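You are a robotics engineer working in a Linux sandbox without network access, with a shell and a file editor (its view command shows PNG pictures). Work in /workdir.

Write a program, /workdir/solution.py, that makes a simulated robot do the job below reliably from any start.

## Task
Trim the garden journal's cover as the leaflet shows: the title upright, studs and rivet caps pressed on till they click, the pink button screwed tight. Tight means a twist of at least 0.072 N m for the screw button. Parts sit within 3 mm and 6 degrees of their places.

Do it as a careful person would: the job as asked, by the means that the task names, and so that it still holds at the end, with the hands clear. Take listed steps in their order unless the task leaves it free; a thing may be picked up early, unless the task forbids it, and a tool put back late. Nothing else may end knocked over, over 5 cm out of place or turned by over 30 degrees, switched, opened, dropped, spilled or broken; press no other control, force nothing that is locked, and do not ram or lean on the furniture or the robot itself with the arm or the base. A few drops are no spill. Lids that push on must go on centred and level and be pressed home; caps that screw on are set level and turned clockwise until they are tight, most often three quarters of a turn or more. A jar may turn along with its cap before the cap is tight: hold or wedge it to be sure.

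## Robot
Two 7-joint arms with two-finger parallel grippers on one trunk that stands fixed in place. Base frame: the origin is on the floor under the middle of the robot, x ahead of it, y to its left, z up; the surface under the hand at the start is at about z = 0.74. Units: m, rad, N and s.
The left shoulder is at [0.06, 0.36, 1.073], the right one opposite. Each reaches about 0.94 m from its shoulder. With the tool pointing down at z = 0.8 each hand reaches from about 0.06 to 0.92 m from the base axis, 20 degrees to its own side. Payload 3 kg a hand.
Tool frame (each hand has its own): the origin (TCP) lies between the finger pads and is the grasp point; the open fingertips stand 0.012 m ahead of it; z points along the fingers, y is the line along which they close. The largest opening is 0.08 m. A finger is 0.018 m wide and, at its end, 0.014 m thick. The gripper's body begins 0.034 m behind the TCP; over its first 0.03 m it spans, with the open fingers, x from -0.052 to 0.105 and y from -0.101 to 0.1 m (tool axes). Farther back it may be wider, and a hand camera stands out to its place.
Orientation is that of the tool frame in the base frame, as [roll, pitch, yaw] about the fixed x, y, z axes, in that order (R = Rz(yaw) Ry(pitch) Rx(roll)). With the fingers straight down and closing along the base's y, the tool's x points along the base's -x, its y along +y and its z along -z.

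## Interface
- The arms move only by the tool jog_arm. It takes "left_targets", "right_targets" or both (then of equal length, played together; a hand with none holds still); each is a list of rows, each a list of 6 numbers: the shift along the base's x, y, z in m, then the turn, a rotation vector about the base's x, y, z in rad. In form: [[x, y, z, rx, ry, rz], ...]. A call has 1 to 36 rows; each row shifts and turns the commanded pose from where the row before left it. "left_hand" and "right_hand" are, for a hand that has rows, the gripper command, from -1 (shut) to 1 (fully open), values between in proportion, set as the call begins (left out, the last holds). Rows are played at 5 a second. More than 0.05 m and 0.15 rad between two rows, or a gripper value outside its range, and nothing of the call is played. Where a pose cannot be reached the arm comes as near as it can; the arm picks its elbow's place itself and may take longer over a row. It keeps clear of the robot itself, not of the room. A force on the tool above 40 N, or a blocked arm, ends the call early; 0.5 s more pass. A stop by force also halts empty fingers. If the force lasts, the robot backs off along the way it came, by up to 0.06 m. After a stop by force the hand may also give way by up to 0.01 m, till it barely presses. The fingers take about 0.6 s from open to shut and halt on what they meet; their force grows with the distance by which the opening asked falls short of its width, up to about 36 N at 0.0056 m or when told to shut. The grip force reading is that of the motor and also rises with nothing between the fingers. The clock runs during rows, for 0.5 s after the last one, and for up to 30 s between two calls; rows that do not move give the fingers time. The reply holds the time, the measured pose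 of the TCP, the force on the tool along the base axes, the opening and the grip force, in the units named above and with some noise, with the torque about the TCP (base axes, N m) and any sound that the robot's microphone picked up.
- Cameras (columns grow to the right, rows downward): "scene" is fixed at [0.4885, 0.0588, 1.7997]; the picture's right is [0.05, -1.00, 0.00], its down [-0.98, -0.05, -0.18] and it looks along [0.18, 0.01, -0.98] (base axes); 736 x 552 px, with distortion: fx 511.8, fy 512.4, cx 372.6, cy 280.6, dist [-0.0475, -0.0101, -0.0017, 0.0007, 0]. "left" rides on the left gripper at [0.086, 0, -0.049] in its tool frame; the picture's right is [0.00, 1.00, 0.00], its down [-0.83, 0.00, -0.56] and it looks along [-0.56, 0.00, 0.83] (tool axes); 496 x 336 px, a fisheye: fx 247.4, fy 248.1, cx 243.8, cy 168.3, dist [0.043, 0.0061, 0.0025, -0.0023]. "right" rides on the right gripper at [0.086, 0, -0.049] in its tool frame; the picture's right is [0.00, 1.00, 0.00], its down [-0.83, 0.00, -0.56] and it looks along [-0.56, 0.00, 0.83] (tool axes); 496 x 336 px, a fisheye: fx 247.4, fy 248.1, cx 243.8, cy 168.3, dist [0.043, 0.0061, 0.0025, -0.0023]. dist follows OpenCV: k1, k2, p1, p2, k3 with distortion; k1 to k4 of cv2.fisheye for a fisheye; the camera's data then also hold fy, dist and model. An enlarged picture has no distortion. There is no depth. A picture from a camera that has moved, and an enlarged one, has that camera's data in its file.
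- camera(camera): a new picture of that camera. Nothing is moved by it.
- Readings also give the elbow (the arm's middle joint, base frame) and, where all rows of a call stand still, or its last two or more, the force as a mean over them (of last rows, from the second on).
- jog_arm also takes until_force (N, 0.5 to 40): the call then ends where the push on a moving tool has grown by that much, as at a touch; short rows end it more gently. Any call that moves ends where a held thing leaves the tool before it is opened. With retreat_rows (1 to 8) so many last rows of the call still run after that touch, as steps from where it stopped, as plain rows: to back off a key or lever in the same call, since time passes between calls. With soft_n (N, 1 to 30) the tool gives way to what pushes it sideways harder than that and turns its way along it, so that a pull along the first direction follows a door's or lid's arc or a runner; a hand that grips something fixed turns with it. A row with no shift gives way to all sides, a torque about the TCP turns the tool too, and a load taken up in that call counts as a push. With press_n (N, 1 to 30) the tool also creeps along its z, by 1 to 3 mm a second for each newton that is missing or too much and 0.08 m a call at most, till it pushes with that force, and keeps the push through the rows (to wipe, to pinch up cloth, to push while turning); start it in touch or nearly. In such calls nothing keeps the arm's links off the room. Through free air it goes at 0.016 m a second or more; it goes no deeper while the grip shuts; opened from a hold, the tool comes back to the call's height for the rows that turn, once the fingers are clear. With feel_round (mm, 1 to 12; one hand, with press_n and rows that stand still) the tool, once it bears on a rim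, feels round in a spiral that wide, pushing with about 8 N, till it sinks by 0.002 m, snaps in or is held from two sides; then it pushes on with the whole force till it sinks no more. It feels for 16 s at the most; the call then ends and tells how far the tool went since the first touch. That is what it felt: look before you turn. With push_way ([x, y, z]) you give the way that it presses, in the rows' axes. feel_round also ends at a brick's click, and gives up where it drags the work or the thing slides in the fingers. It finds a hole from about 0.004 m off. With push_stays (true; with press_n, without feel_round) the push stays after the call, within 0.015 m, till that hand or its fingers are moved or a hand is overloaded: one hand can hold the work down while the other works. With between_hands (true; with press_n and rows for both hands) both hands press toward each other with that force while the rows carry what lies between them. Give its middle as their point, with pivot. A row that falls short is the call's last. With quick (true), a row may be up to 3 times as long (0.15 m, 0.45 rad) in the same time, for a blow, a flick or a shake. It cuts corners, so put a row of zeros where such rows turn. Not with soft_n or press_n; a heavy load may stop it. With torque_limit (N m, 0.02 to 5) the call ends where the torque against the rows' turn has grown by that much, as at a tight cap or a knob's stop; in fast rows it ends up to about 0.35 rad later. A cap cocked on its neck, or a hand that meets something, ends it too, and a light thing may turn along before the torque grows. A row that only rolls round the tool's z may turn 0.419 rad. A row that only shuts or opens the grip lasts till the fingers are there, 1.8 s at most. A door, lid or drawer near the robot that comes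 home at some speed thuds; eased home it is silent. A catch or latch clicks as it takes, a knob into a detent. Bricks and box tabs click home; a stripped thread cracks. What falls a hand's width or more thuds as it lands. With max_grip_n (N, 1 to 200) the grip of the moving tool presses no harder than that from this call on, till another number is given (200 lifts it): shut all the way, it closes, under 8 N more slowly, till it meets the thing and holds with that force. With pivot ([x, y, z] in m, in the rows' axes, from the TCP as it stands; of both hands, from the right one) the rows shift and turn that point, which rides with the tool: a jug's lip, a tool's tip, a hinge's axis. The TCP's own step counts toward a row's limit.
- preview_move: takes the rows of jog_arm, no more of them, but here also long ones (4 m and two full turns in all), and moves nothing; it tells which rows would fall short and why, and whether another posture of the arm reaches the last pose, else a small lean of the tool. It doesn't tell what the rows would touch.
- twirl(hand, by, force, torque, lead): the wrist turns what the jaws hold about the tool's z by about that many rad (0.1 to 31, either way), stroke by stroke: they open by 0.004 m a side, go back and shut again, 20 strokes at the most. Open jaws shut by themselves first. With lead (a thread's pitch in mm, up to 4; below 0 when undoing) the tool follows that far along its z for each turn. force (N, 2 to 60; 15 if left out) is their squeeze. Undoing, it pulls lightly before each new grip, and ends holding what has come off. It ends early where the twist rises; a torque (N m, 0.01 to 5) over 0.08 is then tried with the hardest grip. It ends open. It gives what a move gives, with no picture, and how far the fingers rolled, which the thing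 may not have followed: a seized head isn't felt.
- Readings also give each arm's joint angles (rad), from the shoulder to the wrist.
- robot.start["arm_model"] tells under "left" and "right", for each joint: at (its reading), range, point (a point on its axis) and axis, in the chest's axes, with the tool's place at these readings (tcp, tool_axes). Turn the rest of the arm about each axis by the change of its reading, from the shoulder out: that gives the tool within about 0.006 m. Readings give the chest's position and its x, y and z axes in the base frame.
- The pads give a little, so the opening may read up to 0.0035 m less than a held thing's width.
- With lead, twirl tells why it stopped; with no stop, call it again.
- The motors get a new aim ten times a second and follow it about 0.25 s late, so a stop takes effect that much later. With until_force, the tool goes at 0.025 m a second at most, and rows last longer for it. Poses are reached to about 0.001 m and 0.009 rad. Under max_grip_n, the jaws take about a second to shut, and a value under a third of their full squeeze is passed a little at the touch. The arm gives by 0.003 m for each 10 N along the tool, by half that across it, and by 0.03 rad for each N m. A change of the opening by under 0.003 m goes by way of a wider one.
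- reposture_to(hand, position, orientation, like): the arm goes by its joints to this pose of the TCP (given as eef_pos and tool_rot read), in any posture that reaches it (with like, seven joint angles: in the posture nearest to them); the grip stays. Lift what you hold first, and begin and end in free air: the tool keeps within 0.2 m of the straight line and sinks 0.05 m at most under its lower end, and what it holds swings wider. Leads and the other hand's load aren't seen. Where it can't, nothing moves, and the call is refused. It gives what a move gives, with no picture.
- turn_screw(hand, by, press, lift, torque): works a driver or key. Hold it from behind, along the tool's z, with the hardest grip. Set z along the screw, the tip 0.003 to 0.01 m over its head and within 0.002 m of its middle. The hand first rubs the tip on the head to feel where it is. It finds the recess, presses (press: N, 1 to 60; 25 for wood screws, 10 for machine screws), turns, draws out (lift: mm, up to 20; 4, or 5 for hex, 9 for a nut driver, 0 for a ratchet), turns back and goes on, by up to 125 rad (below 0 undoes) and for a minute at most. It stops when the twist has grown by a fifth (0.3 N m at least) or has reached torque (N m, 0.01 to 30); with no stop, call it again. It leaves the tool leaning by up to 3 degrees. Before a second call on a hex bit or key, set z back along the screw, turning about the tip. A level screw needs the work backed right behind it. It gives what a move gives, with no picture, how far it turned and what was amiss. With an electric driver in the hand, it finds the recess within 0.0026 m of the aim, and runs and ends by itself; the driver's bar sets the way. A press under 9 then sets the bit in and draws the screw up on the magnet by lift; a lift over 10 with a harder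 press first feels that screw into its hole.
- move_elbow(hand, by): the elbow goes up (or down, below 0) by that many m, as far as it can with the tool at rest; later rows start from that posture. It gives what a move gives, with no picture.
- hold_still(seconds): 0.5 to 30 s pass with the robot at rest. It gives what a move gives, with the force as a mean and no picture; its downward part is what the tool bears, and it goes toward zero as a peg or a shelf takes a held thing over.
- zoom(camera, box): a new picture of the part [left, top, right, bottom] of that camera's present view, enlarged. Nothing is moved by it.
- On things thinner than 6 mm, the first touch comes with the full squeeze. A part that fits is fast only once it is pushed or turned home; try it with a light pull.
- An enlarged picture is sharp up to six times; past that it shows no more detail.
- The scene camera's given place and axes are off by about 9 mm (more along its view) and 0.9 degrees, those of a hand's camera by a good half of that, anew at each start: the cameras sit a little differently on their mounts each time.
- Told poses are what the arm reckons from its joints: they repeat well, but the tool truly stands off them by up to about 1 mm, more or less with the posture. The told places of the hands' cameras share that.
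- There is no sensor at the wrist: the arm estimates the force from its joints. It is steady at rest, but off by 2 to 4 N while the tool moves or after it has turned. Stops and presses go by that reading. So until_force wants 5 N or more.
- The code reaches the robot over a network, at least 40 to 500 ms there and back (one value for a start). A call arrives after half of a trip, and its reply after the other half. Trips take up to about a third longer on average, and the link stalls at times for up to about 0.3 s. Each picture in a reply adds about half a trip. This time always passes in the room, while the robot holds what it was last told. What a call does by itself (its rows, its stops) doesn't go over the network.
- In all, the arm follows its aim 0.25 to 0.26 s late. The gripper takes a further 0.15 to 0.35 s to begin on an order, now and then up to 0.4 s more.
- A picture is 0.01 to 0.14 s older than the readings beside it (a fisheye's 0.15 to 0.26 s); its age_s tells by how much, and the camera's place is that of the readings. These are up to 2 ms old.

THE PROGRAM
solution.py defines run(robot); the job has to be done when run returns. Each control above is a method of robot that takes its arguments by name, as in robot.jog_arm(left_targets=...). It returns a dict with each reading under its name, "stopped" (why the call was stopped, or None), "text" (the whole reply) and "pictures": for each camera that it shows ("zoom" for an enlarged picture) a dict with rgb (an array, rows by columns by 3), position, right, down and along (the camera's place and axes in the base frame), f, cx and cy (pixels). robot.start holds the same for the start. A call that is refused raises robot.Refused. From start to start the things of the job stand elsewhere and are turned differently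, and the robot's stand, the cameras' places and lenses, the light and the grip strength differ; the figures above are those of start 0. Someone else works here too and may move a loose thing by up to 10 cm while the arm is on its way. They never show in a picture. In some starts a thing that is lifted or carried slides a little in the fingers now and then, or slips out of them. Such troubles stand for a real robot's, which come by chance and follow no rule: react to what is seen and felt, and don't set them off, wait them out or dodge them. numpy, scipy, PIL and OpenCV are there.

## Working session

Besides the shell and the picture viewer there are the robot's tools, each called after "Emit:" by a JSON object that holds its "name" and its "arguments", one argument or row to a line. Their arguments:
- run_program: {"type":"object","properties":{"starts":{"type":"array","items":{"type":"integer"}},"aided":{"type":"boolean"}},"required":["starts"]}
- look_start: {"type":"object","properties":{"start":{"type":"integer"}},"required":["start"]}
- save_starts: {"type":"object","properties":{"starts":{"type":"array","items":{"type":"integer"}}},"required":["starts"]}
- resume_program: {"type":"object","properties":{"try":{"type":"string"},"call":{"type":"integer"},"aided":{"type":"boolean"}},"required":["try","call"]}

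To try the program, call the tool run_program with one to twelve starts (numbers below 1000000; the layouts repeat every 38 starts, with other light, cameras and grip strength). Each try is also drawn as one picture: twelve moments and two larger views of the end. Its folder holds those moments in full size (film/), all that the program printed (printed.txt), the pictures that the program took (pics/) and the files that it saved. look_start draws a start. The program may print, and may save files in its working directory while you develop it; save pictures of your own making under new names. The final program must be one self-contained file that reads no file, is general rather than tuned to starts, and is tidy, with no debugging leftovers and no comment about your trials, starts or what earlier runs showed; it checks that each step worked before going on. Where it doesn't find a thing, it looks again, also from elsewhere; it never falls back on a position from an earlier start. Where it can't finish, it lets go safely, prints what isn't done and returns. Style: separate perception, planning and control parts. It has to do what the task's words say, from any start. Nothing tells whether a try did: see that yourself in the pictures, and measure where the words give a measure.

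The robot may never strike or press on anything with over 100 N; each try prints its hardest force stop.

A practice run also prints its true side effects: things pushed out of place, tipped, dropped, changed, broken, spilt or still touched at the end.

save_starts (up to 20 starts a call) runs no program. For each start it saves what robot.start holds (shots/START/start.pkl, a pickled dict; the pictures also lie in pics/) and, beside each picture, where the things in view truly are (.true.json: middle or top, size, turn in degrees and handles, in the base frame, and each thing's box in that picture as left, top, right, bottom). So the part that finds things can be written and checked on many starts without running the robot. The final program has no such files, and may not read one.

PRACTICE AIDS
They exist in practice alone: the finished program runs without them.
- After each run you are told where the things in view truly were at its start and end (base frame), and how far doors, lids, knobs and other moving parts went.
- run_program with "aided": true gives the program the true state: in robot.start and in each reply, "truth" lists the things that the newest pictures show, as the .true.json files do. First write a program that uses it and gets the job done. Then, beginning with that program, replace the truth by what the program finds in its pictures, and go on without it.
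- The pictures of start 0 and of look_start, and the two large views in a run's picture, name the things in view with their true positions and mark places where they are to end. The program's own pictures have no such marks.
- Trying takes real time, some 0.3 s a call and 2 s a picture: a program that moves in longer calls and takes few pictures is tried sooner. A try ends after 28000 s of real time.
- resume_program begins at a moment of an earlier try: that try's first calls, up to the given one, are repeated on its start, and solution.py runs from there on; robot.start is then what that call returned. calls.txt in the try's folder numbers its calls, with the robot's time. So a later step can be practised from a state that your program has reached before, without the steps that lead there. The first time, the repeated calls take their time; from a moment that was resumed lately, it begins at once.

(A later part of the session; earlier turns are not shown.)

```bash
cd /workdir && cat src/10_model.py src/20_view.py
```

```text
"""Trim the garden journal's cover as its leaflet shows.

The order is the leaflet's: title card, label frame, key charm, three rivet caps, lace rosette,
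copper bezel, screw button, four corner studs. Everything is measured with the two hand cameras,
which are first calibrated on the robot's own fingers and on the journal's posts.

Sections: shapes, perception, planning, control, the job.
"""
from dataclasses import dataclass, field, replace
from functools import cached_property, lru_cache, partial
from itertools import islice, product

import cv2
import numpy as np
from scipy import ndimage
from scipy.optimize import least_squares
from scipy.spatial.transform import Rotation

# ======================================================================================
# Shapes: frames, and the dimensions of the parts, the journal and the gripper
# ======================================================================================

MM = 1e-3
DEG = np.pi / 180
UP = np.array([0.0, 0.0, 1.0])


def turn(vector):
    """The rotation matrix of a rotation vector."""
    return Rotation.from_rotvec(vector).as_matrix()


def turn_between(first, second):
    """The rotation vector, in the outer frame, that takes one orientation to another."""
    return Rotation.from_matrix(second @ first.T).as_rotvec()


def wrap(angle, period=2 * np.pi):
    return (angle + period / 2) % period - period / 2


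def unit(vectors):
    return vectors / np.maximum(np.linalg.norm(vectors, axis=-1, keepdims=True), 1e-12)


def flat_distance(a, b):
    return float(np.hypot(a[0] - b[0], a[1] - b[1]))


@dataclass(frozen=True, eq=False)
class Pose:
    """A frame: its origin and its axes (columns) in an outer frame."""
    at: np.ndarray
    axes: np.ndarray

    @staticmethod
    def level(at, yaw=0.0):
        return Pose(np.array(at, float), turn(yaw * UP))

    def __matmul__(self, inner):
        return Pose(self.outward(inner.at), self.axes @ inner.axes)

    def inverse(self):
        return Pose(-self.at @ self.axes, self.axes.T)

    def outward(self, points):
        return np.asarray(points) @ self.axes.T + self.at

    def inward(self, points):
        return (np.asarray(points) - self.at) @ self.axes

    def moved(self, shift, rotation=None):
        """Shifted, and turned about its own origin, both along the outer axes."""
        return Pose(self.at + shift, self.axes if rotation is None else turn(rotation) @ self.axes)

    @property
    def yaw(self):
        return float(np.arctan2(self.axes[1, 0], self.axes[0, 0]))

    @property
    def tilt(self):
        return float(np.arccos(np.clip(self.axes[2, 2], -1, 1)))


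def circle(radius, x=0.0, y=0.0, corners=36):
    angles = np.linspace(0, 2 * np.pi, corners, endpoint=False)
    return np.c_[x + radius * np.cos(angles), y + radius * np.sin(angles)]


def rectangle(length, width):
    return np.array([[1, -1], [1, 1], [-1, 1], [-1, -1]]) * [length / 2, width / 2]


def lifted(points, z):
    return np.c_[points, np.broadcast_to(z, len(points))]


def walk_round(corners, count, lengths=None):
    """Evenly spaced points on a closed polygon, and the direction of the side at each."""
    sides = np.roll(corners, -1, axis=0) - corners
    if lengths is None:
        lengths = np.linalg.norm(sides, axis=1)
    ends = np.cumsum(lengths)
    along = (np.arange(count) + 0.5) / count * ends[-1]
    side = np.searchsorted(ends, along)
    share = 1 - (ends[side] - along) / lengths[side]
    return corners[side] + share[:, None] * sides[side], unit(sides[side])


def box_corners(xs, ys, zs):
    return np.array([(x, y, z) for x in xs for y in ys for z in zs], float)


class Knob:
    """A convex solid of revolution, given as (radius, height) pairs in mm from the foot up."""

    def __init__(self, profile):
        self.corners = np.concatenate([lifted(circle(r, corners=48), z) for r, z in profile]) * MM
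        self.radius, self.height = np.max(profile, axis=0) * MM
        self.loops = [circle(self.radius)]
        self.face_height = self.height / 2
        self.flank = max(z for r, z in profile if r * MM == self.radius) * MM

    def edges(self, eye):
        """Points and directions of the silhouette, seen from `eye` in the shape's frame."""
        rays = self.corners - eye
        ahead = unit(rays.mean(axis=0))
        across = unit(np.cross(ahead, np.eye(3)[np.abs(ahead).argmin()]))
        seen = rays @ np.c_[across, np.cross(ahead, across)] / (rays @ ahead)[:, None]
        hull = cv2.convexHull((1000 * seen).astype(np.float32), returnPoints=False).ravel()
        lengths = np.linalg.norm(np.roll(seen[hull], -1, axis=0) - seen[hull], axis=1)
        return walk_round(self.corners[hull], 90, lengths)


class Plate:
    """A flat part, given in mm by its outline, its cut-outs (all anticlockwise) and its thickness."""

    def __init__(self, outline, cutouts, thickness):
        self.loops = [np.array(outline) * MM] + [loop[::-1] * MM for loop in cutouts]
        counts = [np.clip(cv2.arcLength(loop.astype(np.float32), True) / (1.8 * MM), 8, 150) for loop in self.loops]
        samples = [walk_round(loop, int(count)) for loop, count in zip(self.loops, counts)]
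        self.rim = np.concatenate([points for points, _ in samples])
        self.directions = lifted(np.concatenate([ways for _, ways in samples]), 0)
        self.outer = np.arange(len(self.rim)) < len(samples[0][0])
        self.height = self.face_height = self.flank = thickness * MM
        self.radius = float(np.linalg.norm(self.rim, axis=1).max())
        self.corners = np.concatenate([lifted(self.loops[0], z) for z in (0, self.height)])

    def edges(self, eye):
        """The edges of the face that is turned to `eye`, and those of the other face that show."""
        near, far = (self.height, 0.0) if eye[2] > self.height / 2 else (0.0, self.height)
        outwards = self.directions[:, [1, 0]] * [1, -1]
        shows = self.outer & (np.sum(outwards * (eye[:2] - self.rim), axis=1) > 0.15 * np.linalg.norm(eye))
        return (np.concatenate([lifted(self.rim, near), lifted(self.rim[shows], far)]),
                np.concatenate([self.directions, self.directions[shows]]))


def key_outline():
    bow = [(10.4 * np.cos(a), 10.4 * np.sin(a)) for a in np.linspace(14 * DEG, 346 * DEG, 32)]
    side = [(46, 2.3), (46, 9), (50, 9), (50, 2.3), (53, 2.3), (53, 9), (57, 9), (57, 2.3), (61.8, 2.3)]
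    return bow + [(x, -y) for x, y in side] + side[::-1]


def rosette_outline():
    angles = np.linspace(0, 2 * np.pi, 96, endpoint=False)
    return circle(23.5 + 3.5 * np.abs(np.cos(6 * angles)), corners=96)


@dataclass(frozen=True, eq=False)
class Kind:
    """A kind of thing. Its frame lies in its underside, where it is gripped, with x along its length."""
    name: str
    shape: object
    width: float              # between the fingers
    colour: tuple             # as View.colour gives it
    symmetry: float = 0.0     # the turn that leaves it the same; 0 for any turn
    holes: tuple = (0.0,)     # the places of its holes along x

    @property
    def is_knob(self):
        return isinstance(self.shape, Knob)

    @property
    def middle(self):
        return UP * self.shape.height / 2

    @property
    def waist(self):
        """The middle of the upright flank, where the fingers grip."""
        return UP * self.shape.flank / 2


HOLE = 2.6
LABEL_HOLES = [circle(HOLE, x) for x in (-35, 35)]
LACE_HOLES = [circle(1.75, *at) for at in circle(21.2, corners=12)]
WOOD = (-0.05, 0.36, 0.66)
PAPER = (0.4, 0.18, 0.27)
CARD = Kind("title card", Plate(rectangle(84.2, 28.1), LABEL_HOLES, 2.8),
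            28 * MM, (0.45, 0.21, 0.39), 360 * DEG, (-35 * MM, 35 * MM))
FRAME = Kind("label frame", Plate(rectangle(88, 31.8), LABEL_HOLES + [rectangle(54, 19.8)], 3.7),
             32 * MM, (-0.25, 0.41, 1.08), 180 * DEG, (-35 * MM, 35 * MM))
KEY = Kind("key charm", Plate(key_outline(), [circle(HOLE)], 5), 21 * MM, (0.25, 0.19, 0.31), 360 * DEG)
ROSETTE = Kind("lace rosette", Plate(rosette_outline(), [circle(HOLE)] + LACE_HOLES, 4),
               54 * MM, (0.4, 0.25, 0.5), 30 * DEG)
BEZEL = Kind("copper bezel", Plate(circle(16.6), [circle(HOLE)], 5.9), 34 * MM, (-0.4, 0.7, 0.95))
CAP = Kind("rivet cap", Knob([(6, 0), (6, 7.8), (5.2, 9.3), (3.3, 10.5), (0, 11)]), 12 * MM, (-1.35, 0.23, 0.31))
STUD = Kind("corner stud", Knob([(10.1, 0), (10.1, 8), (8.8, 10.1), (5.6, 11.4), (0, 12)]),
            20.5 * MM, (-0.3, 0.38, 1.06))
BUTTON = Kind("screw button", Knob([(10.9, 0), (11.9, 1), (11.9, 10.4), (10.4, 13), (6.5, 15.1), (0, 16)]),
              24 * MM, (0.2, 0.58, 0.33))
BOARD = Kind("peg board", Plate(rectangle(205, 160), [], 8), 160 * MM, WOOD, 180 * DEG)
REST = Kind("charm rest", Plate(rectangle(90, 36), [], 8), 36 * MM, WOOD, 180 * DEG)
HOLDERS = (BOARD, REST)
PLATES = (CARD, FRAME, KEY, ROSETTE, BEZEL)
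SNAP_ONS = (CAP, STUD)
KNOBS = (*SNAP_ONS, BUTTON)
PEG_SHOULDER = 17 * MM                           # the holders carry their plates this high
PEG_TOP = 22 * MM

# The journal's frame lies at the foot of the screw post, x toward its head and y toward its spine.
POSTS = {  # x, y, radius and height in mm
    "screw": (0, 0, 2, 17.5),
    "label, spine side": (59.3, 35, 2, 12.5),
    "label, open side": (59.3, -35, 2, 12.5),
    "key": (-53, 24, 2, 10),
    "upper key guide": (-48.3, -6, 1.5, 7),
    "lower key guide": (-57.7, -6, 1.5, 7),
    "head, spine side": (94.4, 54, 2, 4),
    "head, open side": (94.4, -54, 2, 4),
    "foot, spine side": (-74, 54, 2, 4),
    "foot, open side": (-74, -54, 2, 4),
}
COVER_HEIGHT = 42 * MM                           # above the table
COVER_MIDDLE = np.array([10.2, 4, 0]) * MM
COVER_SIZE = np.array([208, 152]) * MM
TABLE_GUESS = 0.74

FINGERTIP = 12 * MM                              # ahead of the TCP
FULL_OPENING = 80 * MM


def post_foot(name):
    return np.array([*POSTS[name][:2], 0]) * MM


def post_shape(name):
    radius, height = POSTS[name][2:]
    return Knob([(radius, 0), (radius, height - 1.5), (0.6 * radius, height)])


POST_SHAPES = {name: post_shape(name) for name in POSTS}


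@dataclass(frozen=True, eq=False)
class Place:
    """Where a part belongs on the cover."""
    kind: Kind
    posts: tuple
    seat: float = 0.0         # the height of the part's underside above the cover

    @property
    def name(self):
        return f"{self.kind.name} ({' and '.join(self.posts)})"

    @property
    def pose(self):
        """In the journal's frame: the title reads upright and the key points away from the spine."""
        return Pose.level(np.mean([post_foot(name) for name in self.posts], axis=0) + self.seat * UP, -90 * DEG)

    @property
    def rise(self):
        """How far the post stands above the seat."""
        return POST_SHAPES[self.posts[0]].height - self.seat

    @property
    def play(self):
        """How far above its seat the part may lie before it is made fast."""
        return 6 * MM if self.kind.is_knob else 2 * MM


LABEL_POSTS = ("label, spine side", "label, open side")
CORNER_POSTS = ("head, spine side", "head, open side", "foot, spine side", "foot, open side")
STAGES = (  # in the leaflet's order; within a stage the order is free
    [Place(CARD, LABEL_POSTS)],
    [Place(FRAME, LABEL_POSTS, 3 * MM)],
    [Place(KEY, ("key",))],
    [Place(CAP, (name,), 7 * MM) for name in LABEL_POSTS] + [Place(CAP, ("key",), 5 * MM)],
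    [Place(ROSETTE, ("screw",))],
    [Place(BEZEL, ("screw",), 4 * MM)],
    [Place(BUTTON, ("screw",), 10 * MM)],
    [Place(STUD, (name,)) for name in CORNER_POSTS],
)


def finger_pieces(opening):
    """Convex pieces of both fingers, as corners in the tool frame."""
    pad = box_corners((-9, 9), (-1, 14.5), (-5.3, 12))
    shank = np.r_[box_corners((-9, 9), (8, 16), (-5,)), box_corners((-10.5, 10.5), (18, 26), (-22,))]
    root = box_corners((-10.5, 10.5), (10, 26), (-22, -36))
    return [(piece * MM + [0, opening / 2, 0]) * [1, side, 1] for piece in (pad, shank, root) for side in (1, -1)]


# ======================================================================================
# Perception
# ======================================================================================

def sample(image, pixels):
    """The image's values at sub-pixel places; 0 outside it."""
    places = np.nan_to_num(pixels).reshape(-1, 2).astype(np.float32)
    padded = np.concatenate([places, np.zeros((-len(places) % 512 or 512, 2), np.float32)])
    values = cv2.remap(image, padded.reshape(-1, 512, 2), None, cv2.INTER_LINEAR)
    return values.reshape(len(padded), -1)[:len(places)].reshape(pixels.shape[:-1] + image.shape[2:])


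def blur(image, sigma):
    return cv2.GaussianBlur(image, (0, 0), sigma)


def largest_patch(mask):
    labels, count = ndimage.label(mask)
    return labels == 1 + np.bincount(labels.ravel())[1:].argmax() if count else mask


def tones_of(rgb):
    """Logarithmic lightness, red against green, and yellow against blue."""
    red, green, blue = np.moveaxis(np.log(rgb.astype(np.float32) + 8), -1, 0)
    return np.stack([(red + green + blue) / 3, red - green, (red + green) / 2 - blue], axis=-1)


class Camera:
    """A hand's camera: its lens, its place on the tool and how the table looks to it."""

    def __init__(self, picture, tool):
        self.lens = picture
        axes = Rotation.from_matrix(np.c_[picture["right"], picture["down"], picture["along"]]).as_matrix()
        self.given_mount = self.mount = tool.inverse() @ Pose(np.array(picture["position"]), axes)
        self.table_tones = np.zeros(3, np.float32)

    def box_round(self, point, half):
        """The square of the fisheye picture round a point of the tool frame, for an enlargement."""
        ray = self.mount.inward(point)
        angle = np.arctan2(np.hypot(*ray[:2]), ray[2])
        bent = angle * (1 + sum(k * angle ** (2 * i + 2) for i, k in enumerate(self.lens["dist"])))
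        middle = unit(ray[:2]) * bent * [self.lens["f"], self.lens["fy"]] + [self.lens["cx"], self.lens["cy"]]
        size = np.array(self.lens["rgb"].shape[1::-1])
        half = min(int(half * self.lens["f"]), size.min() // 2)
        middle = np.clip(middle, half, size - half).astype(int)
        return [int(v) for v in (*(middle - half), *(middle + half))]


class View:
    """An enlarged picture of a hand's camera, with the tool's pose and opening at that time."""

    def __init__(self, picture, camera, tool, opening, load=()):
        self.rgb = picture["rgb"]
        self.focal = picture["f"]
        self.centre = np.array([picture["cx"], picture["cy"]])
        self.camera, self.tool, self.opening, self.load = camera, tool, opening, load
        self._clear, self._slopes = {}, {}

    @property
    def pose(self):
        return self.tool @ self.camera.mount

    def project(self, points, pose=None):
        local = (pose or self.pose).inward(points)
        return local[..., :2] / np.maximum(local[..., 2:], 5 * MM) * self.focal + self.centre

    def on_plane(self, pixels, z):
        """Where the rays of these pixels meet the level plane at height z."""
        pose = self.pose
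        rays = lifted((np.atleast_2d(pixels) - self.centre) / self.focal, 1) @ pose.axes.T
        return pose.at + rays * (z - pose.at[2]) / np.minimum(rays[:, 2:], -1e-3)

    def scale_at(self, point):
        """Pixels per metre at a point."""
        return self.focal / max(self.pose.inward(point)[2], 0.02)

    @cached_property
    def tones(self):
        return tones_of(self.rgb)

    @property
    def colour(self):
        """The tones relative to the table's, which takes out the camera's colour cast."""
        return blur(self.tones, 0.8) - self.camera.table_tones

    @property
    def clear(self):
        """1 where the picture shows the room, 0 where the hand or its load is in the way."""
        if self.camera.mount not in self._clear:
            hidden = np.zeros(self.rgb.shape[:2], np.uint8)
            body = box_corners((-28, 28), (-102, 102), (-33, -60)) * MM
            for piece in [*finger_pieces(self.opening), body, *self.load]:
                corners = self.project(piece, self.camera.mount)
                cv2.fillConvexPoly(hidden, cv2.convexHull(np.round(corners).astype(np.int32)), 1)
            hidden[[0, -1]] = hidden[:, [0, -1]] = 1
            margin = 2 * int(1.5 + self.focal / 250) + 1
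            self._clear = {self.camera.mount: 1 - cv2.dilate(hidden, np.ones((margin, margin))).astype(np.float32)}
        return self._clear[self.camera.mount]

    def shows(self, points):
        return sample(self.clear, self.project(points)) > 0.99

    def slopes(self, sigma):
        """How the tones change to the right and downward, scaled to the height of a step."""
        sigma = round(sigma, 1)
        if sigma not in self._slopes:
            smooth = blur(self.tones * np.float32([0.7, 1.6, 1.2]), sigma) * np.float32(2.5 * np.hypot(sigma, 1.0))
            self._slopes = {sigma: [cv2.Sobel(smooth, cv2.CV_32F, dx, 1 - dx, scale=1 / 8) for dx in (1, 0)]}
        return self._slopes[sigma]

    def trace(self, points, directions, pose=None):
        """The pixels of points on edges, and the edges' normals in the picture."""
        pixels = self.project(points, pose)
        along = unit(self.project(points + 0.1 * MM * directions, pose) - pixels)
        return pixels, along[..., ::-1] * [1, -1]


def edge_strength(slopes, pixels, normals):
    """The step in tone across an edge, less any step along it."""
    right, down = (sample(slope, pixels) for slope in slopes)
    nx, ny = normals[..., :1].astype(np.float32), normals[..., 1:].astype(np.float32)
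    across = np.linalg.norm(right * nx + down * ny, axis=-1)
    return np.maximum(across - np.linalg.norm(down * nx - right * ny, axis=-1), 0)


def nearest_edges(slopes, pixels, normals, reach):
    """For each pixel, how far along its normal the likeliest edge lies, and that edge's strength."""
    offsets = np.linspace(-reach, reach, 2 * int(min(2 * reach, 20)) + 1)
    strength = edge_strength(slopes, pixels[:, None] + offsets[:, None] * normals[:, None], normals[:, None])
    before, here, after = strength[:, :-2], strength[:, 1:-1], strength[:, 2:]
    peaks = np.where((here > before) & (here >= after), here, 0)
    best = np.argmax(np.sqrt(peaks) * np.exp(-(offsets[1:-1] / reach) ** 2), axis=1)
    before, here, after, peak = (v[np.arange(len(best)), best] for v in (before, here, after, peaks))
    fraction = np.clip(0.5 * (after - before) / np.maximum(2 * here - before - after, 1e-6), -0.5, 0.5)
    return offsets[best + 1] + fraction * (offsets[1] - offsets[0]), peak


# ---------------------------------------------------------------- fitting a shape's edges

FAINT_EDGE = 0.05


@dataclass
class Fit:
    pose: Pose
    support: float      # the share of the edges in view that lie on an edge of the picture
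    in_view: float      # the share of the edges that are in view


def world_edges(view, shape, pose):
    points, directions = shape.edges(pose.inward(view.pose.at))
    return pose.outward(points), directions @ pose.axes.T


def edge_scores(view, shape, poses, shifts, blur_by):
    """How well each pose, moved by each shift, lays the shape's edges on those of the picture."""
    slopes = view.slopes(max(0.8, blur_by * view.scale_at(poses[0].at + shifts.mean(axis=0))))
    scores = []
    for pose in poses:
        points, directions = world_edges(view, shape, pose.moved(shifts.mean(axis=0)))
        some = slice(None, None, max(1, len(points) // 60))
        _, normals = view.trace(points[some], directions[some])
        pixels = view.project(points[some] + (shifts - shifts.mean(axis=0))[:, None])
        strength, clear = edge_strength(slopes, pixels, normals), sample(view.clear, pixels)
        scores.append(np.sum(clear * strength / (strength + 0.15), axis=1)
                      / np.maximum(clear.sum(axis=1), 0.25 * clear.shape[1]))
    return np.array(scores)


def grid(reach, step, first=(1, 0, 0), second=(0, 1, 0)):
    """Shifts on a square grid in the plane of two directions."""
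    ticks = np.arange(-round(reach / step), round(reach / step) + 1) * step
    return np.array([a * np.array(first) + b * np.array(second) for a in ticks for b in ticks])


def best_start(view, shape, poses, shifts, blur_by):
    scores = edge_scores(view, shape, poses, shifts, blur_by)
    which, shift = np.unravel_index(scores.argmax(), scores.shape)
    return poses[which].moved(shifts[shift])


def fit_edges(views, shape, start, freedom, reach=1.5 * MM, expected=None, axes=np.eye(3)):
    """Refine a shape's pose on the edges of one or more views.

    `freedom` holds the standard deviations of three shifts and three turns along `axes`,
    from the `expected` pose (the start, unless it is given).
    """
    pose, expected = start, expected or start
    stiffness = 1 / np.maximum(freedom, 1e-6) ** 2
    nudges = np.kron(np.diag([0.1 * MM, 0.002]), axes.T)
    for window, rounds in ((reach, 3), (max(reach / 2.5, 0.5 * MM), 3), (0.4 * MM, 2)):
        scales = [view.scale_at(pose.at) for view in views]
        slopes = [view.slopes(max(0.8, 0.25 * window * scale)) for view, scale in zip(views, scales)]
        for _ in range(rounds):
            drift = np.r_[(pose.at - expected.at) @ axes, turn_between(expected.axes, pose.axes) @ axes]
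            normal, pull = np.diag(stiffness), -stiffness * drift
            on_edge, shown = [], []
            for view, scale, slope in zip(views, scales, slopes):
                points, directions = world_edges(view, shape, pose)
                pixels, normals = view.trace(points, directions)
                span = max(2.0, window * scale)
                gaps, strength = nearest_edges(slope, pixels, normals, span)
                clear = sample(view.clear, pixels) > 0.99
                found = clear & (sample(view.clear, pixels + gaps[:, None] * normals) > 0.5) & (strength > FAINT_EDGE)
                weights = found * strength / (strength + 0.15) / ((0.35 * span) ** 2 + gaps ** 2) / 4
                local = pose.inward(points)
                rates = np.stack([np.sum((view.project(pose.moved(n[:3], n[3:]).outward(local)) - pixels) * normals,
                                         axis=1) / np.linalg.norm(n) for n in nudges], axis=1)
                normal = normal + rates.T @ (weights[:, None] * rates)
                pull = pull + rates.T @ (weights * gaps)
                on_edge.extend(found & (np.abs(gaps) < max(1.0, 0.25 * MM * scale)))
                shown.extend(clear)
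            step = np.linalg.solve(normal, pull)
            pose = pose.moved(axes @ step[:3], axes @ step[3:])
    return Fit(pose, sum(on_edge) / max(sum(shown), 8), float(np.mean(shown)))
```

```bash
cd /workdir && cat src/22_journal.py src/24_scene.py
```

```text
# ---------------------------------------------------------------- the journal and the calibration

def finger_seams(opening):
    """Points and directions (tool frame) on the sharp borders of the dark finger pads."""
    lines = [((9, 9.41, -4.5), (9, 9.41, 7)), ((8, 8.37, -5.2), (-8, 8.37, -5.2)),
             ((-9, 1, -5.14), (-9, 7, -5.29)), ((8, 1, 10.43), (8, 8, 10.6))]
    points = np.concatenate([np.linspace(a, b, 10) for a, b in lines]) * MM + [0, opening / 2, 0]
    directions = np.repeat([unit(np.subtract(b, a)) for a, b in lines], 10, axis=0)
    return np.r_[points, points * [1, -1, 1]], np.r_[directions, directions * [1, -1, 1]]


def mount_on_fingers(view):
    """Find the fingers in a view. Returns a function: how far (px) a camera mount puts them off."""
    points, directions = finger_seams(view.opening)
    given = view.camera.given_mount
    _, normals = view.trace(points, directions, given)
    shifts = np.concatenate([grid(15 * MM, 1 * MM, given.axes[:, 0], given.axes[:, 1]) + depth * unit(given.at)
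                             for depth in np.arange(-18, 19, 2) * MM])
    strength = edge_strength(view.slopes(3.0), view.project(points[::2] + shifts[:, None], given), normals[::2])
    mount = given.moved(-shifts[np.mean(strength / (strength + 0.3), axis=1).argmax()])
    for sigma, reach in ((2.0, 8), (1.0, 4), (1.0, 3)):
        pixels, normals = view.trace(points, directions, mount)
        gaps, strength = nearest_edges(view.slopes(sigma), pixels, normals, reach)

        def misfit(trial, seen=pixels + gaps[:, None] * normals, normals=normals, found=strength > FAINT_EDGE):
            return np.sum((view.project(points, trial) - seen) * normals, axis=1)[found]

        step = least_squares(lambda x: np.r_[misfit(mount.moved(x[:3], x[3:])), x[3:] / (0.5 * DEG)],
                             np.zeros(6), loss="soft_l1", x_scale=MM).x
        mount = mount.moved(step[:3], step[3:])
    return misfit if np.sum(np.abs(misfit(mount)) < 1.5) > 0.6 * len(points) else None


def green_mask(view):
    colour = view.colour
    return (colour[..., 2] > 0.3) & (colour[..., 1] < 0.05) & (view.clear > 0)


def brass_marks(view, journal):
    """The middles and areas of the small brass-coloured patches on the cover."""
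    scale = view.scale_at(journal.at)
    brass = blur(0.75 * view.tones[..., 1] + 0.5 * view.tones[..., 2], max(0.6, 0.15 * MM * scale))
    green = green_mask(view)
    if green.sum() < 500:
        return np.zeros((0, 2)), np.zeros(0)
    brass -= np.median(brass[green])
    patches = ndimage.binary_fill_holes(brass > 0.22) & ~ndimage.binary_opening(green & (brass < 0.15), iterations=3)
    labels, count = ndimage.label(patches)
    inner = ndimage.binary_erosion(patches)
    weights = np.where(inner, 1, np.clip((brass - 0.1) / 0.3, 0, 1))
    labels = ndimage.grey_dilation(labels, size=3)
    numbers = np.arange(1, count + 1)
    middles = np.array(ndimage.center_of_mass(weights, labels, numbers)).reshape(-1, 2)[:, ::-1]
    return middles, np.array(ndimage.sum(weights, labels, numbers))


def post_image(view, journal, name):
    """The middle and the area of a bare post's silhouette."""
    corners = view.project(journal.outward(POST_SHAPES[name].corners + post_foot(name)))
    moments = cv2.moments(cv2.convexHull(corners.astype(np.float32)))
    area = max(moments["m00"], 1e-6)
    return np.array([moments["m10"], moments["m01"]]) / area, area


def post_middle(name):
    return post_foot(name) + UP * POST_SHAPES[name].height / 2


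def match_posts(view, journal, names, reach):
    """The pixels at which the named bare posts' middles are seen, if within `reach` of their places."""
    marks, areas = brass_marks(view, journal)
    scale = view.scale_at(journal.at)
    offers = {}
    for name in names:
        middle, area = post_image(view, journal, name)
        alike = (areas > 0.6 * area) & (areas < 1.9 * area) & (np.linalg.norm(marks - middle, axis=1) < reach * scale)
        if alike.any() and view.shows(journal.outward(POST_SHAPES[name].corners[::6] + post_foot(name))).all():
            offers[name] = marks[alike] - middle
    best = {}
    for common in [offset for offsets in offers.values() for offset in offsets]:
        nearest = {name: offsets[np.linalg.norm(offsets - common, axis=1).argmin()] for name, offsets in offers.items()}
        agreeing = {name: offset for name, offset in nearest.items()
                    if np.linalg.norm(offset - common) < 0.3 * reach * scale}
        if len(agreeing) > len(best):
            best = agreeing
    return {name: view.project(journal.outward(post_middle(name))) + offset for name, offset in best.items()}


def post_misfit(view, journal, seen, camera_pose=None):
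    places = journal.outward(np.reshape([post_middle(name) for name in seen], (-1, 3)))
    return (view.project(places, camera_pose) - np.reshape(list(seen.values()), (-1, 2))).ravel()


def find_journal(views, table):
    """The journal's rough pose, from the view that shows most of its green cover and red spine."""
    best, least_error = None, 30 * MM
    for view in views:
        cover = largest_patch(ndimage.binary_opening(green_mask(view), iterations=2))
        if not cover.any():
            continue
        places = view.on_plane(np.argwhere(cover)[:, ::-1], table + COVER_HEIGHT)
        middle, size, angle = cv2.minAreaRect(places[:, :2].astype(np.float32))
        error = abs(max(size) - COVER_SIZE[0]) + abs(min(size) - (COVER_SIZE[1] - 10 * MM))
        if error < least_error:
            yaw = (angle + (0 if size[0] > size[1] else 90)) * DEG
            both = [Pose.level([*middle, table + COVER_HEIGHT], yaw + half) for half in (0, np.pi)]
            spine = box_corners(range(-80, 81, 20), (74, 76, 78), (0,)) * MM
            redness = [np.median(sample(view.colour, view.project(pose.outward(spine)))[:, 1]) for pose in both]
            best, least_error = both[int(np.argmax(redness))] @ Pose.level([-COVER_MIDDLE[0], MM, 0]), error
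    return best


def refine_journal(view, journal, names, reach, freedom):
    """Move the journal's pose onto the posts in one view; `freedom` is for x, y, z and yaw."""
    seen = match_posts(view, journal, names, reach)
    noise = max(0.3, 0.08 * MM * view.scale_at(journal.at))

    def residuals(x):
        return np.r_[post_misfit(view, journal.moved(x[:3], x[3] * UP), seen) / noise, x / freedom]

    x = least_squares(residuals, np.zeros(4), loss="soft_l1", f_scale=2, x_scale=MM).x
    return journal.moved(x[:3], x[3] * UP), list(seen)


def calibrate(finger_view, journal_views, journal):
    """Set the camera's true mount and return the journal's pose as this arm reckons it, or None."""
    camera = finger_view.camera
    finger_misfit = mount_on_fingers(finger_view)
    if finger_misfit is None:
        return None
    given = camera.given_mount
    camera.mount = given.moved(least_squares(lambda x: finger_misfit(given.moved(x)), np.zeros(3), x_scale=MM).x)
    middle = Pose.level([COVER_MIDDLE[0], -MM, 0])
    guesses = [journal, journal @ middle @ Pose.level(np.zeros(3), np.pi) @ middle.inverse()]
    loose = np.array([10 * MM, 10 * MM, 5 * MM, 3 * DEG])
    journal, _ = max((refine_journal(view, guess, POSTS, 15 * MM, loose) for guess in guesses for view in journal_views),
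                     key=lambda result: len(result[1]))
    seen = [match_posts(view, journal, POSTS, 7 * MM) for view in journal_views]
    if sum(len(posts) >= 6 for posts in seen) < 2:
        return None

    def post_residuals(x):
        mount, placed = given.moved(x[:3], x[3:6]), journal.moved(x[6:9], x[9] * UP)
        return np.concatenate([post_misfit(view, placed, posts, view.tool.moved(slack) @ mount)
                               for view, posts, slack in zip(journal_views, seen, x[10:].reshape(-1, 3))])

    def residuals(x):
        return np.r_[finger_misfit(given.moved(x[:3], x[3:6])) / 1.5, post_residuals(x) / 0.25,
                     x[3:6] / DEG, x[10:] / (0.3 * MM)]

    x = least_squares(residuals, np.zeros(10 + 3 * len(seen)), loss="soft_l1", x_scale=MM).x
    if np.median(np.abs(post_residuals(x))) > 0.5:
        return None
    camera.mount = given.moved(x[:3], x[3:6])
    return journal.moved(x[6:9], x[9] * UP)


# ---------------------------------------------------------------- what is known of the table

WORK_AREA = np.array([[0.32, -0.62], [1.02, 0.66]])
LEAFLET_WIDTH = 0.42
LEAFLET_LEAN = 27 * DEG


@dataclass(eq=False)
class Thing:
    """A loose part or a holder."""
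    kind: Kind
    pose: Pose
    score: float = 1.0

    @property
    def middle(self):
        return self.pose.outward(self.kind.middle)

    @property
    def corners(self):
        return self.pose.outward(self.kind.shape.corners)

    def spans(self, point):
        """Whether a point lies over or under the thing."""
        hull = cv2.convexHull((self.corners[:, :2] / MM).astype(np.float32))
        return cv2.pointPolygonTest(hull, tuple(point[:2] / MM), False) >= 0


def nearest(things, point, within):
    """The thing nearest to a point, if there is one within a distance."""
    near = [thing for thing in things if flat_distance(thing.middle, point) < within]
    return min(near, key=lambda thing: flat_distance(thing.middle, point), default=None)


class Relief:
    """The height of whatever stands on the table, on a grid."""
    CELL = 2 * MM
    CORNER = np.array([0.1, -0.85])
    SIZE = np.array([560, 850])

    def __init__(self, table):
        self.heights = np.full(self.SIZE[::-1], table, np.float32)

    def add(self, corners):
        """Raise the relief under a solid to that solid's top."""
        hull = cv2.convexHull(np.round(16 * (corners[:, :2] - self.CORNER) / self.CELL).astype(np.int32))
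        solid = cv2.fillConvexPoly(np.zeros_like(self.heights), hull, float(corners[:, 2].max()), shift=4)
        np.maximum(self.heights, solid, out=self.heights)

    @cached_property
    def near(self):
        """With a margin for the fingers."""
        return cv2.dilate(self.heights, cv2.getStructuringElement(cv2.MORPH_ELLIPSE, (3, 3)))

    @cached_property
    def wide(self):
        """With a margin for the rest of the hand."""
        return cv2.dilate(self.heights, np.ones((5, 5)))

    def room_over(self, level):
        """For each cell, how far it is to the nearest thing that stands above a level."""
        return cv2.distanceTransform((self.heights < level + MM).astype(np.uint8), cv2.DIST_L2, 5) * self.CELL

    def under(self, points, heights=None):
        cells = np.clip(np.round((points[..., :2] - self.CORNER) / self.CELL), 0, self.SIZE - 1).astype(int)
        return (self.heights if heights is None else heights)[cells[..., 1], cells[..., 0]]

    def hides(self, point, eye):
        """Whether something blocks the line of sight from an eye to a point."""
        ray = np.linspace(point, eye, 100)
        return np.any(self.under(ray) > np.maximum(ray[:, 2], self.under(point)) + 2 * MM)


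@dataclass
class Scene:
    journal: Pose
    leaflet: list = field(default_factory=list)     # as solids
    things: list = field(default_factory=list)
    fitted: list = field(default_factory=list)      # the places that hold their parts

    @property
    def table(self):
        return self.journal.at[2] - COVER_HEIGHT

    @property
    def bare_posts(self):
        taken = {name for place in self.fitted for name in place.posts}
        return [name for name in POSTS if name not in taken and not ("key" in taken and "key" in name)]

    def all_of(self, *kinds):
        return [thing for thing in self.things if thing.kind in kinds]

    def lacks(self, kind):
        """Whether fewer loose parts of a kind are known than are still needed."""
        needed = [place for stage in STAGES for place in stage if place.kind is kind and place not in self.fitted]
        return len(self.all_of(kind)) < len(needed)

    def is_on(self, part, place, play):
        """Whether a part lies level and rightly turned on a place's posts, at most `play` above its seat."""
        error = (self.journal @ place.pose).inverse() @ part.pose
        return (np.hypot(*error.at[:2]) < 2.5 * MM and -3 * MM < error.at[2] < play
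                and error.tilt * part.kind.shape.radius < 3 * MM
                and abs(wrap(error.yaw, part.kind.symmetry or 1e-6)) < 4.5 * DEG)

    def forget(self, thing):
        """Drop whatever sighting there is of a thing."""
        same_within = 0.8 * thing.kind.width if thing.kind in SNAP_ONS else np.inf
        self.things = [other for other in self.things
                       if other.kind is not thing.kind or flat_distance(other.middle, thing.middle) > same_within]

    def note(self, thing):
        self.forget(thing)
        self.things.append(thing)

    def relief(self, things=None, pick=None, place=None):
        """The relief with the given things or all, less the part to be picked and the posts to be used."""
        relief = Relief(self.table)
        book_and_cradle = [(COVER_SIZE / MM + 1, 0), ((229, 173), -14), ((278, 26), -32)]
        for size, top in book_and_cradle:
            relief.add(self.journal.outward(lifted(rectangle(*size), top) * MM + COVER_MIDDLE))
        for name in set(POSTS) - set(place.posts if place else ()):
            relief.add(self.journal.outward(POST_SHAPES[name].corners + post_foot(name)))
        for done in self.fitted:
            if not (place and done.posts == place.posts and done.kind.width < place.kind.width):
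                relief.add((self.journal @ done.pose).outward(done.kind.shape.corners))
        for solid in self.leaflet:
            relief.add(solid)
        for thing in self.things if things is None else things:
            if thing.kind in HOLDERS and not (pick and thing.spans(pick.middle)):
                relief.add(lifted(thing.corners[:, :2], self.table + PEG_TOP))
            elif thing is not pick:
                relief.add(thing.corners)
        return relief

    def sightings(self, view, kind, height, slack=0.0):
        """The loose things of a kind that a view shows at a height above the table, give or take `slack`."""
        relief = self.relief([holder for holder in self.all_of(*HOLDERS) if holder.kind is not kind])
        taken = [(self.journal @ place.pose).at for place in self.fitted if place.kind is kind]
        return [thing for thing in spot(view, kind, self.table + height, slack, relief)
                if all(flat_distance(thing.middle, at) > 0.7 * kind.width for at in taken)]

    def scan(self, views, kinds, heights=None):
        """Note the things that the views show, at their usual height above the table or else near these."""
        for kind in kinds:
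            found = [thing for height in heights or [PEG_SHOULDER if kind in PLATES else 0] for view in views
                     for thing in self.sightings(view, kind, height, 4 * MM if heights else 0)]
            for thing in sorted(found, key=lambda thing: thing.score):
                self.note(thing)


# ---------------------------------------------------------------- finding things

def likeness(view, colour, spread=(0.6, 0.11, 0.2)):
    """For each pixel, from 0 to 1, how like the given colour it is."""
    off = (view.colour - np.float32(colour)) / np.float32(spread)
    return np.exp(-0.5 * np.einsum("ijk,ijk->ij", off, off)) * view.clear


def bare_table(view):
    return likeness(view, (0, 0, 0), (1.5, 0.09, 0.12))


def level_grid(low, high, z, cell):
    """Points of a level plane, in rows along x."""
    xs, ys = np.meshgrid(*(np.arange(a, max(b, a + cell), cell) for a, b in zip(low, high)))
    return np.dstack([xs, ys, np.full(xs.shape, z)])


def find_leaflet(views, table):
    """The standing leaflet, found by its foot, as a flight of steps that covers its slope."""
    cell = 2 * MM
    places = level_grid((0.72, -0.5), (1.1, 0.7), table, cell)
    paper = np.any([sample(likeness(view, PAPER, (0.5, 0.06, 0.08)), view.project(places)) > 0.5 for view in views], 0)
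    bare = np.any([sample(bare_table(view), view.project(places)) > 0.6 for view in views], 0)
    sheet = largest_patch(ndimage.binary_opening(ndimage.binary_closing(paper & ~bare, iterations=4), iterations=12))
    foot = places[np.arange(len(sheet)), sheet.argmax(axis=1)][sheet.any(axis=1)]
    if len(foot) * cell < LEAFLET_WIDTH / 3:
        return []
    lines = [Pose.level(point, yaw * DEG) for point in foot[::5] for yaw in np.arange(-20, 20, 0.25)]
    offsets = np.array([line.inward(foot)[:, 0] for line in lines])
    line = lines[np.sum(np.exp(-(offsets / cell) ** 2) - (offsets < -3 * cell), axis=1).argmax()]
    local = line.inward(foot)
    low, high = np.percentile(local[local[:, 0] < 30 * MM, 1], [0, 100])
    ends = (min(low, high - LEAFLET_WIDTH) - cell, max(high, low + LEAFLET_WIDTH) + cell)
    return [line.outward(box_corners(((top - 5 * MM) * np.tan(LEAFLET_LEAN), 0.2), ends, (top,)))
            for top in np.arange(4, 271, 4) * MM]


def stencil(shape, yaw, cell):
    """A filter that takes the mean over a shape's face, less the mean over a band round it."""
    half, fine = int(shape.radius / cell) + 4, 4
    image = np.zeros((fine * (2 * half + 1),) * 2, np.float32)
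    loops = [loop @ turn(yaw * UP)[:2, :2].T / cell + half + 0.5 for loop in shape.loops]
    cv2.fillPoly(image, [np.round(fine * loop - 0.5).astype(np.int32) for loop in loops], 1)
    inside = cv2.resize(image, None, fx=1 / fine, fy=1 / fine, interpolation=cv2.INTER_AREA)
    band = cv2.dilate(inside, cv2.getStructuringElement(cv2.MORPH_ELLIPSE, (7, 7))) - cv2.dilate(inside, None)
    return inside / inside.sum() - band / band.sum()


def spot(view, kind, level, slack, relief):
    """The things of a kind that a view shows with their undersides at `level`, where the relief bears that out."""
    shape = kind.shape
    cell = max(1.5 * MM, kind.width / 20)
    bearing = np.abs(relief.heights - level) < 11 * MM
    ground = relief.CORNER + relief.CELL * np.argwhere(bearing)[:, ::-1]
    if not len(ground):
        return []
    border = view.on_plane(np.array([[0, 0], [0, 1], [1, 0], [1, 1]]) * view.rgb.shape[1::-1], level)[:, :2]
    low = np.max([area.min(axis=0) for area in (WORK_AREA, ground, border)], axis=0)
    high = np.min([area.max(axis=0) for area in (WORK_AREA, ground, border)], axis=0)
    if np.any(high <= low):
        return []
    margin = shape.radius + 4 * cell
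    places = level_grid(low - margin, high + margin, level + shape.face_height, cell)
    chart = sample(blur(likeness(view, kind.colour), 0.4 * cell * view.scale_at(places.mean(axis=(0, 1)))),
                   view.project(places))
    turns = max(1, round(kind.symmetry * shape.radius / (4 * cell)))
    yaws = np.arange(turns) * kind.symmetry / turns
    contrasts = np.dstack([cv2.filter2D(chart, -1, stencil(shape, yaw, cell), borderType=cv2.BORDER_CONSTANT)
                           for yaw in yaws])
    contrast = contrasts.max(axis=-1) * np.all((places[..., :2] >= low) & (places[..., :2] <= high), axis=-1)
    peaks = np.argwhere((contrast == ndimage.maximum_filter(contrast, int(kind.width / cell))) & (contrast > 0.25))
    peaks = [peak for peak in map(tuple, peaks)
             if relief.under(places[peak], bearing) and not relief.hides(places[peak], view.pose.at)]
    found = []
    for peak in sorted(peaks, key=lambda peak: -contrast[peak])[:8 if kind.is_knob else 3]:
        guesses = [Pose.level([*places[peak][:2], level], yaws[contrasts[peak].argmax()] + share * kind.symmetry / turns)
                   for share in (np.linspace(-1, 1, 9) if kind.symmetry else [0])]
        start = best_start(view, shape, guesses, grid(2 * cell, cell / 2), cell / 3)
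        tilt = slack / shape.radius
        fit = fit_edges([view], shape, start, [cell + slack, cell + slack, slack, tilt, tilt, 3 * DEG], cell + slack / 2)
        if fit.in_view > 0.6 and fit.support > (0.7 if kind.is_knob else 0.55):
            face = view.on_plane(view.project(fit.pose.outward(shape.face_height * UP)), level + shape.face_height)
            found.append(Thing(kind, Pose.level([*face[0, :2], level], fit.pose.yaw), contrast[peak] * fit.support))
    return found


# ---------------------------------------------------------------- measuring a part closely

def title_ink(view, pose):
    """How much ink a card has along the baseline of its title, and at the height of the tall letters."""
    strips = [box_corners(np.arange(-14, 14, 0.2), side * np.arange(2.6, 4.3, 0.4), (3,)) * MM for side in (-1, 1)]
    lightness = [sample(view.tones, view.project(pose.outward(strip)))[:, 0] for strip in strips]
    return [np.percentile(strip, 75) - strip.mean() for strip in lightness]


def about_middle(kind, pose, rotation):
    """A part's pose, turned about its middle by a rotation vector of the outer frame."""
    middle = Pose.level(kind.middle)
    return (pose @ middle).moved(0, rotation) @ middle.inverse()


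def attitudes(kind, pose):
    """The poses that a part seen from afar may really have, the likeliest first."""
    if kind.is_knob:
        upright = Pose.level(pose.outward(kind.middle) - kind.middle)
        tipped = [np.zeros(3), (0, np.pi, 0), *lifted(circle(np.pi / 2, corners=12), 0)]
        return [about_middle(kind, upright, rotation) for rotation in tipped]
    if kind is KEY:
        return [pose, pose @ Pose.level([53 * MM, 0, 0], np.pi)]
    return [pose]


def measure(views, thing):
    """Fit a part on close views. Its height is measured only if they show it from different sides."""
    kind = thing.kind
    sights = unit(np.array([thing.middle - view.pose.at for view in views]))
    slack = 3 * MM if np.min(sights @ sights.T) < np.cos(12 * DEG) else 0.2 * MM
    freedom = [3 * MM + slack, 3 * MM + slack, slack, *[slack / kind.shape.radius / 2] * 2, 5 * DEG]
    best = None
    for guess in attitudes(kind, thing.pose):
        guess = best_start(views[0], kind.shape, [guess], grid(3 * MM, 0.5 * MM), 0.4 * MM)
        sight = unit(guess.at - views[0].pose.at)
        guess = best_start(views[-1], kind.shape, [guess], np.linspace(-3, 3, 25)[:, None] * slack * sight, 0.4 * MM)
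        fit = fit_edges(views, kind.shape, guess, freedom)
        if best is None or fit.support > best.support + (0.25 if kind.is_knob else 0.03):
            best = fit
    if best.support < 0.5 or best.in_view < 0.4:
        return None
    if kind is CARD:
        baseline, top = title_ink(views[0], best.pose)
        if top > baseline:
            return Thing(kind, best.pose @ Pose.level(np.zeros(3), np.pi), best.support)
    return Thing(kind, best.pose, best.support)


def measure_in_hand(view, kind, held):
    """A held part's pose in the tool frame, or None. It may have slid down, turned or dipped since `held`."""
    expected = view.tool @ held
    closing = view.tool.axes[:, 1]
    across = unit(np.cross(closing, UP))
    spins = np.arange(-15, 16, 3) * DEG if kind in (KEY, ROSETTE) else [0]
    dips = [0] if kind.is_knob else np.arange(-15, 16, 3) * DEG
    squared = held.axes[1, 2] * np.cross(closing, expected.axes[:, 2])      # the pads may have set it square
    guesses = [about_middle(kind, expected, spin * expected.axes[:, 2] + dip * closing + roll * squared)
               for spin, dip, roll in product(spins, dips, (0, 0.5, 1) if abs(held.axes[1, 2]) > 2 * DEG else [0])]
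    shifts = np.array([down * -UP + aside * across for down, aside in product(np.arange(-1.5, 7, 0.5), range(-3, 4))])
    start = best_start(view, kind.shape, guesses, shifts * MM, 0.4 * MM)
    loose = 1 if kind.is_knob else 4
    freedom = [0.4 * MM * loose, 0.2 * MM, 2 * MM, DEG + abs(held.axes[1, 2]), 2 * DEG * loose, 8 * DEG]
    fit = fit_edges([view], kind.shape, start, freedom, MM, expected, np.c_[across, np.cross(UP, across), UP])
    return view.tool.inverse() @ fit.pose if fit.support > 0.45 else None
```

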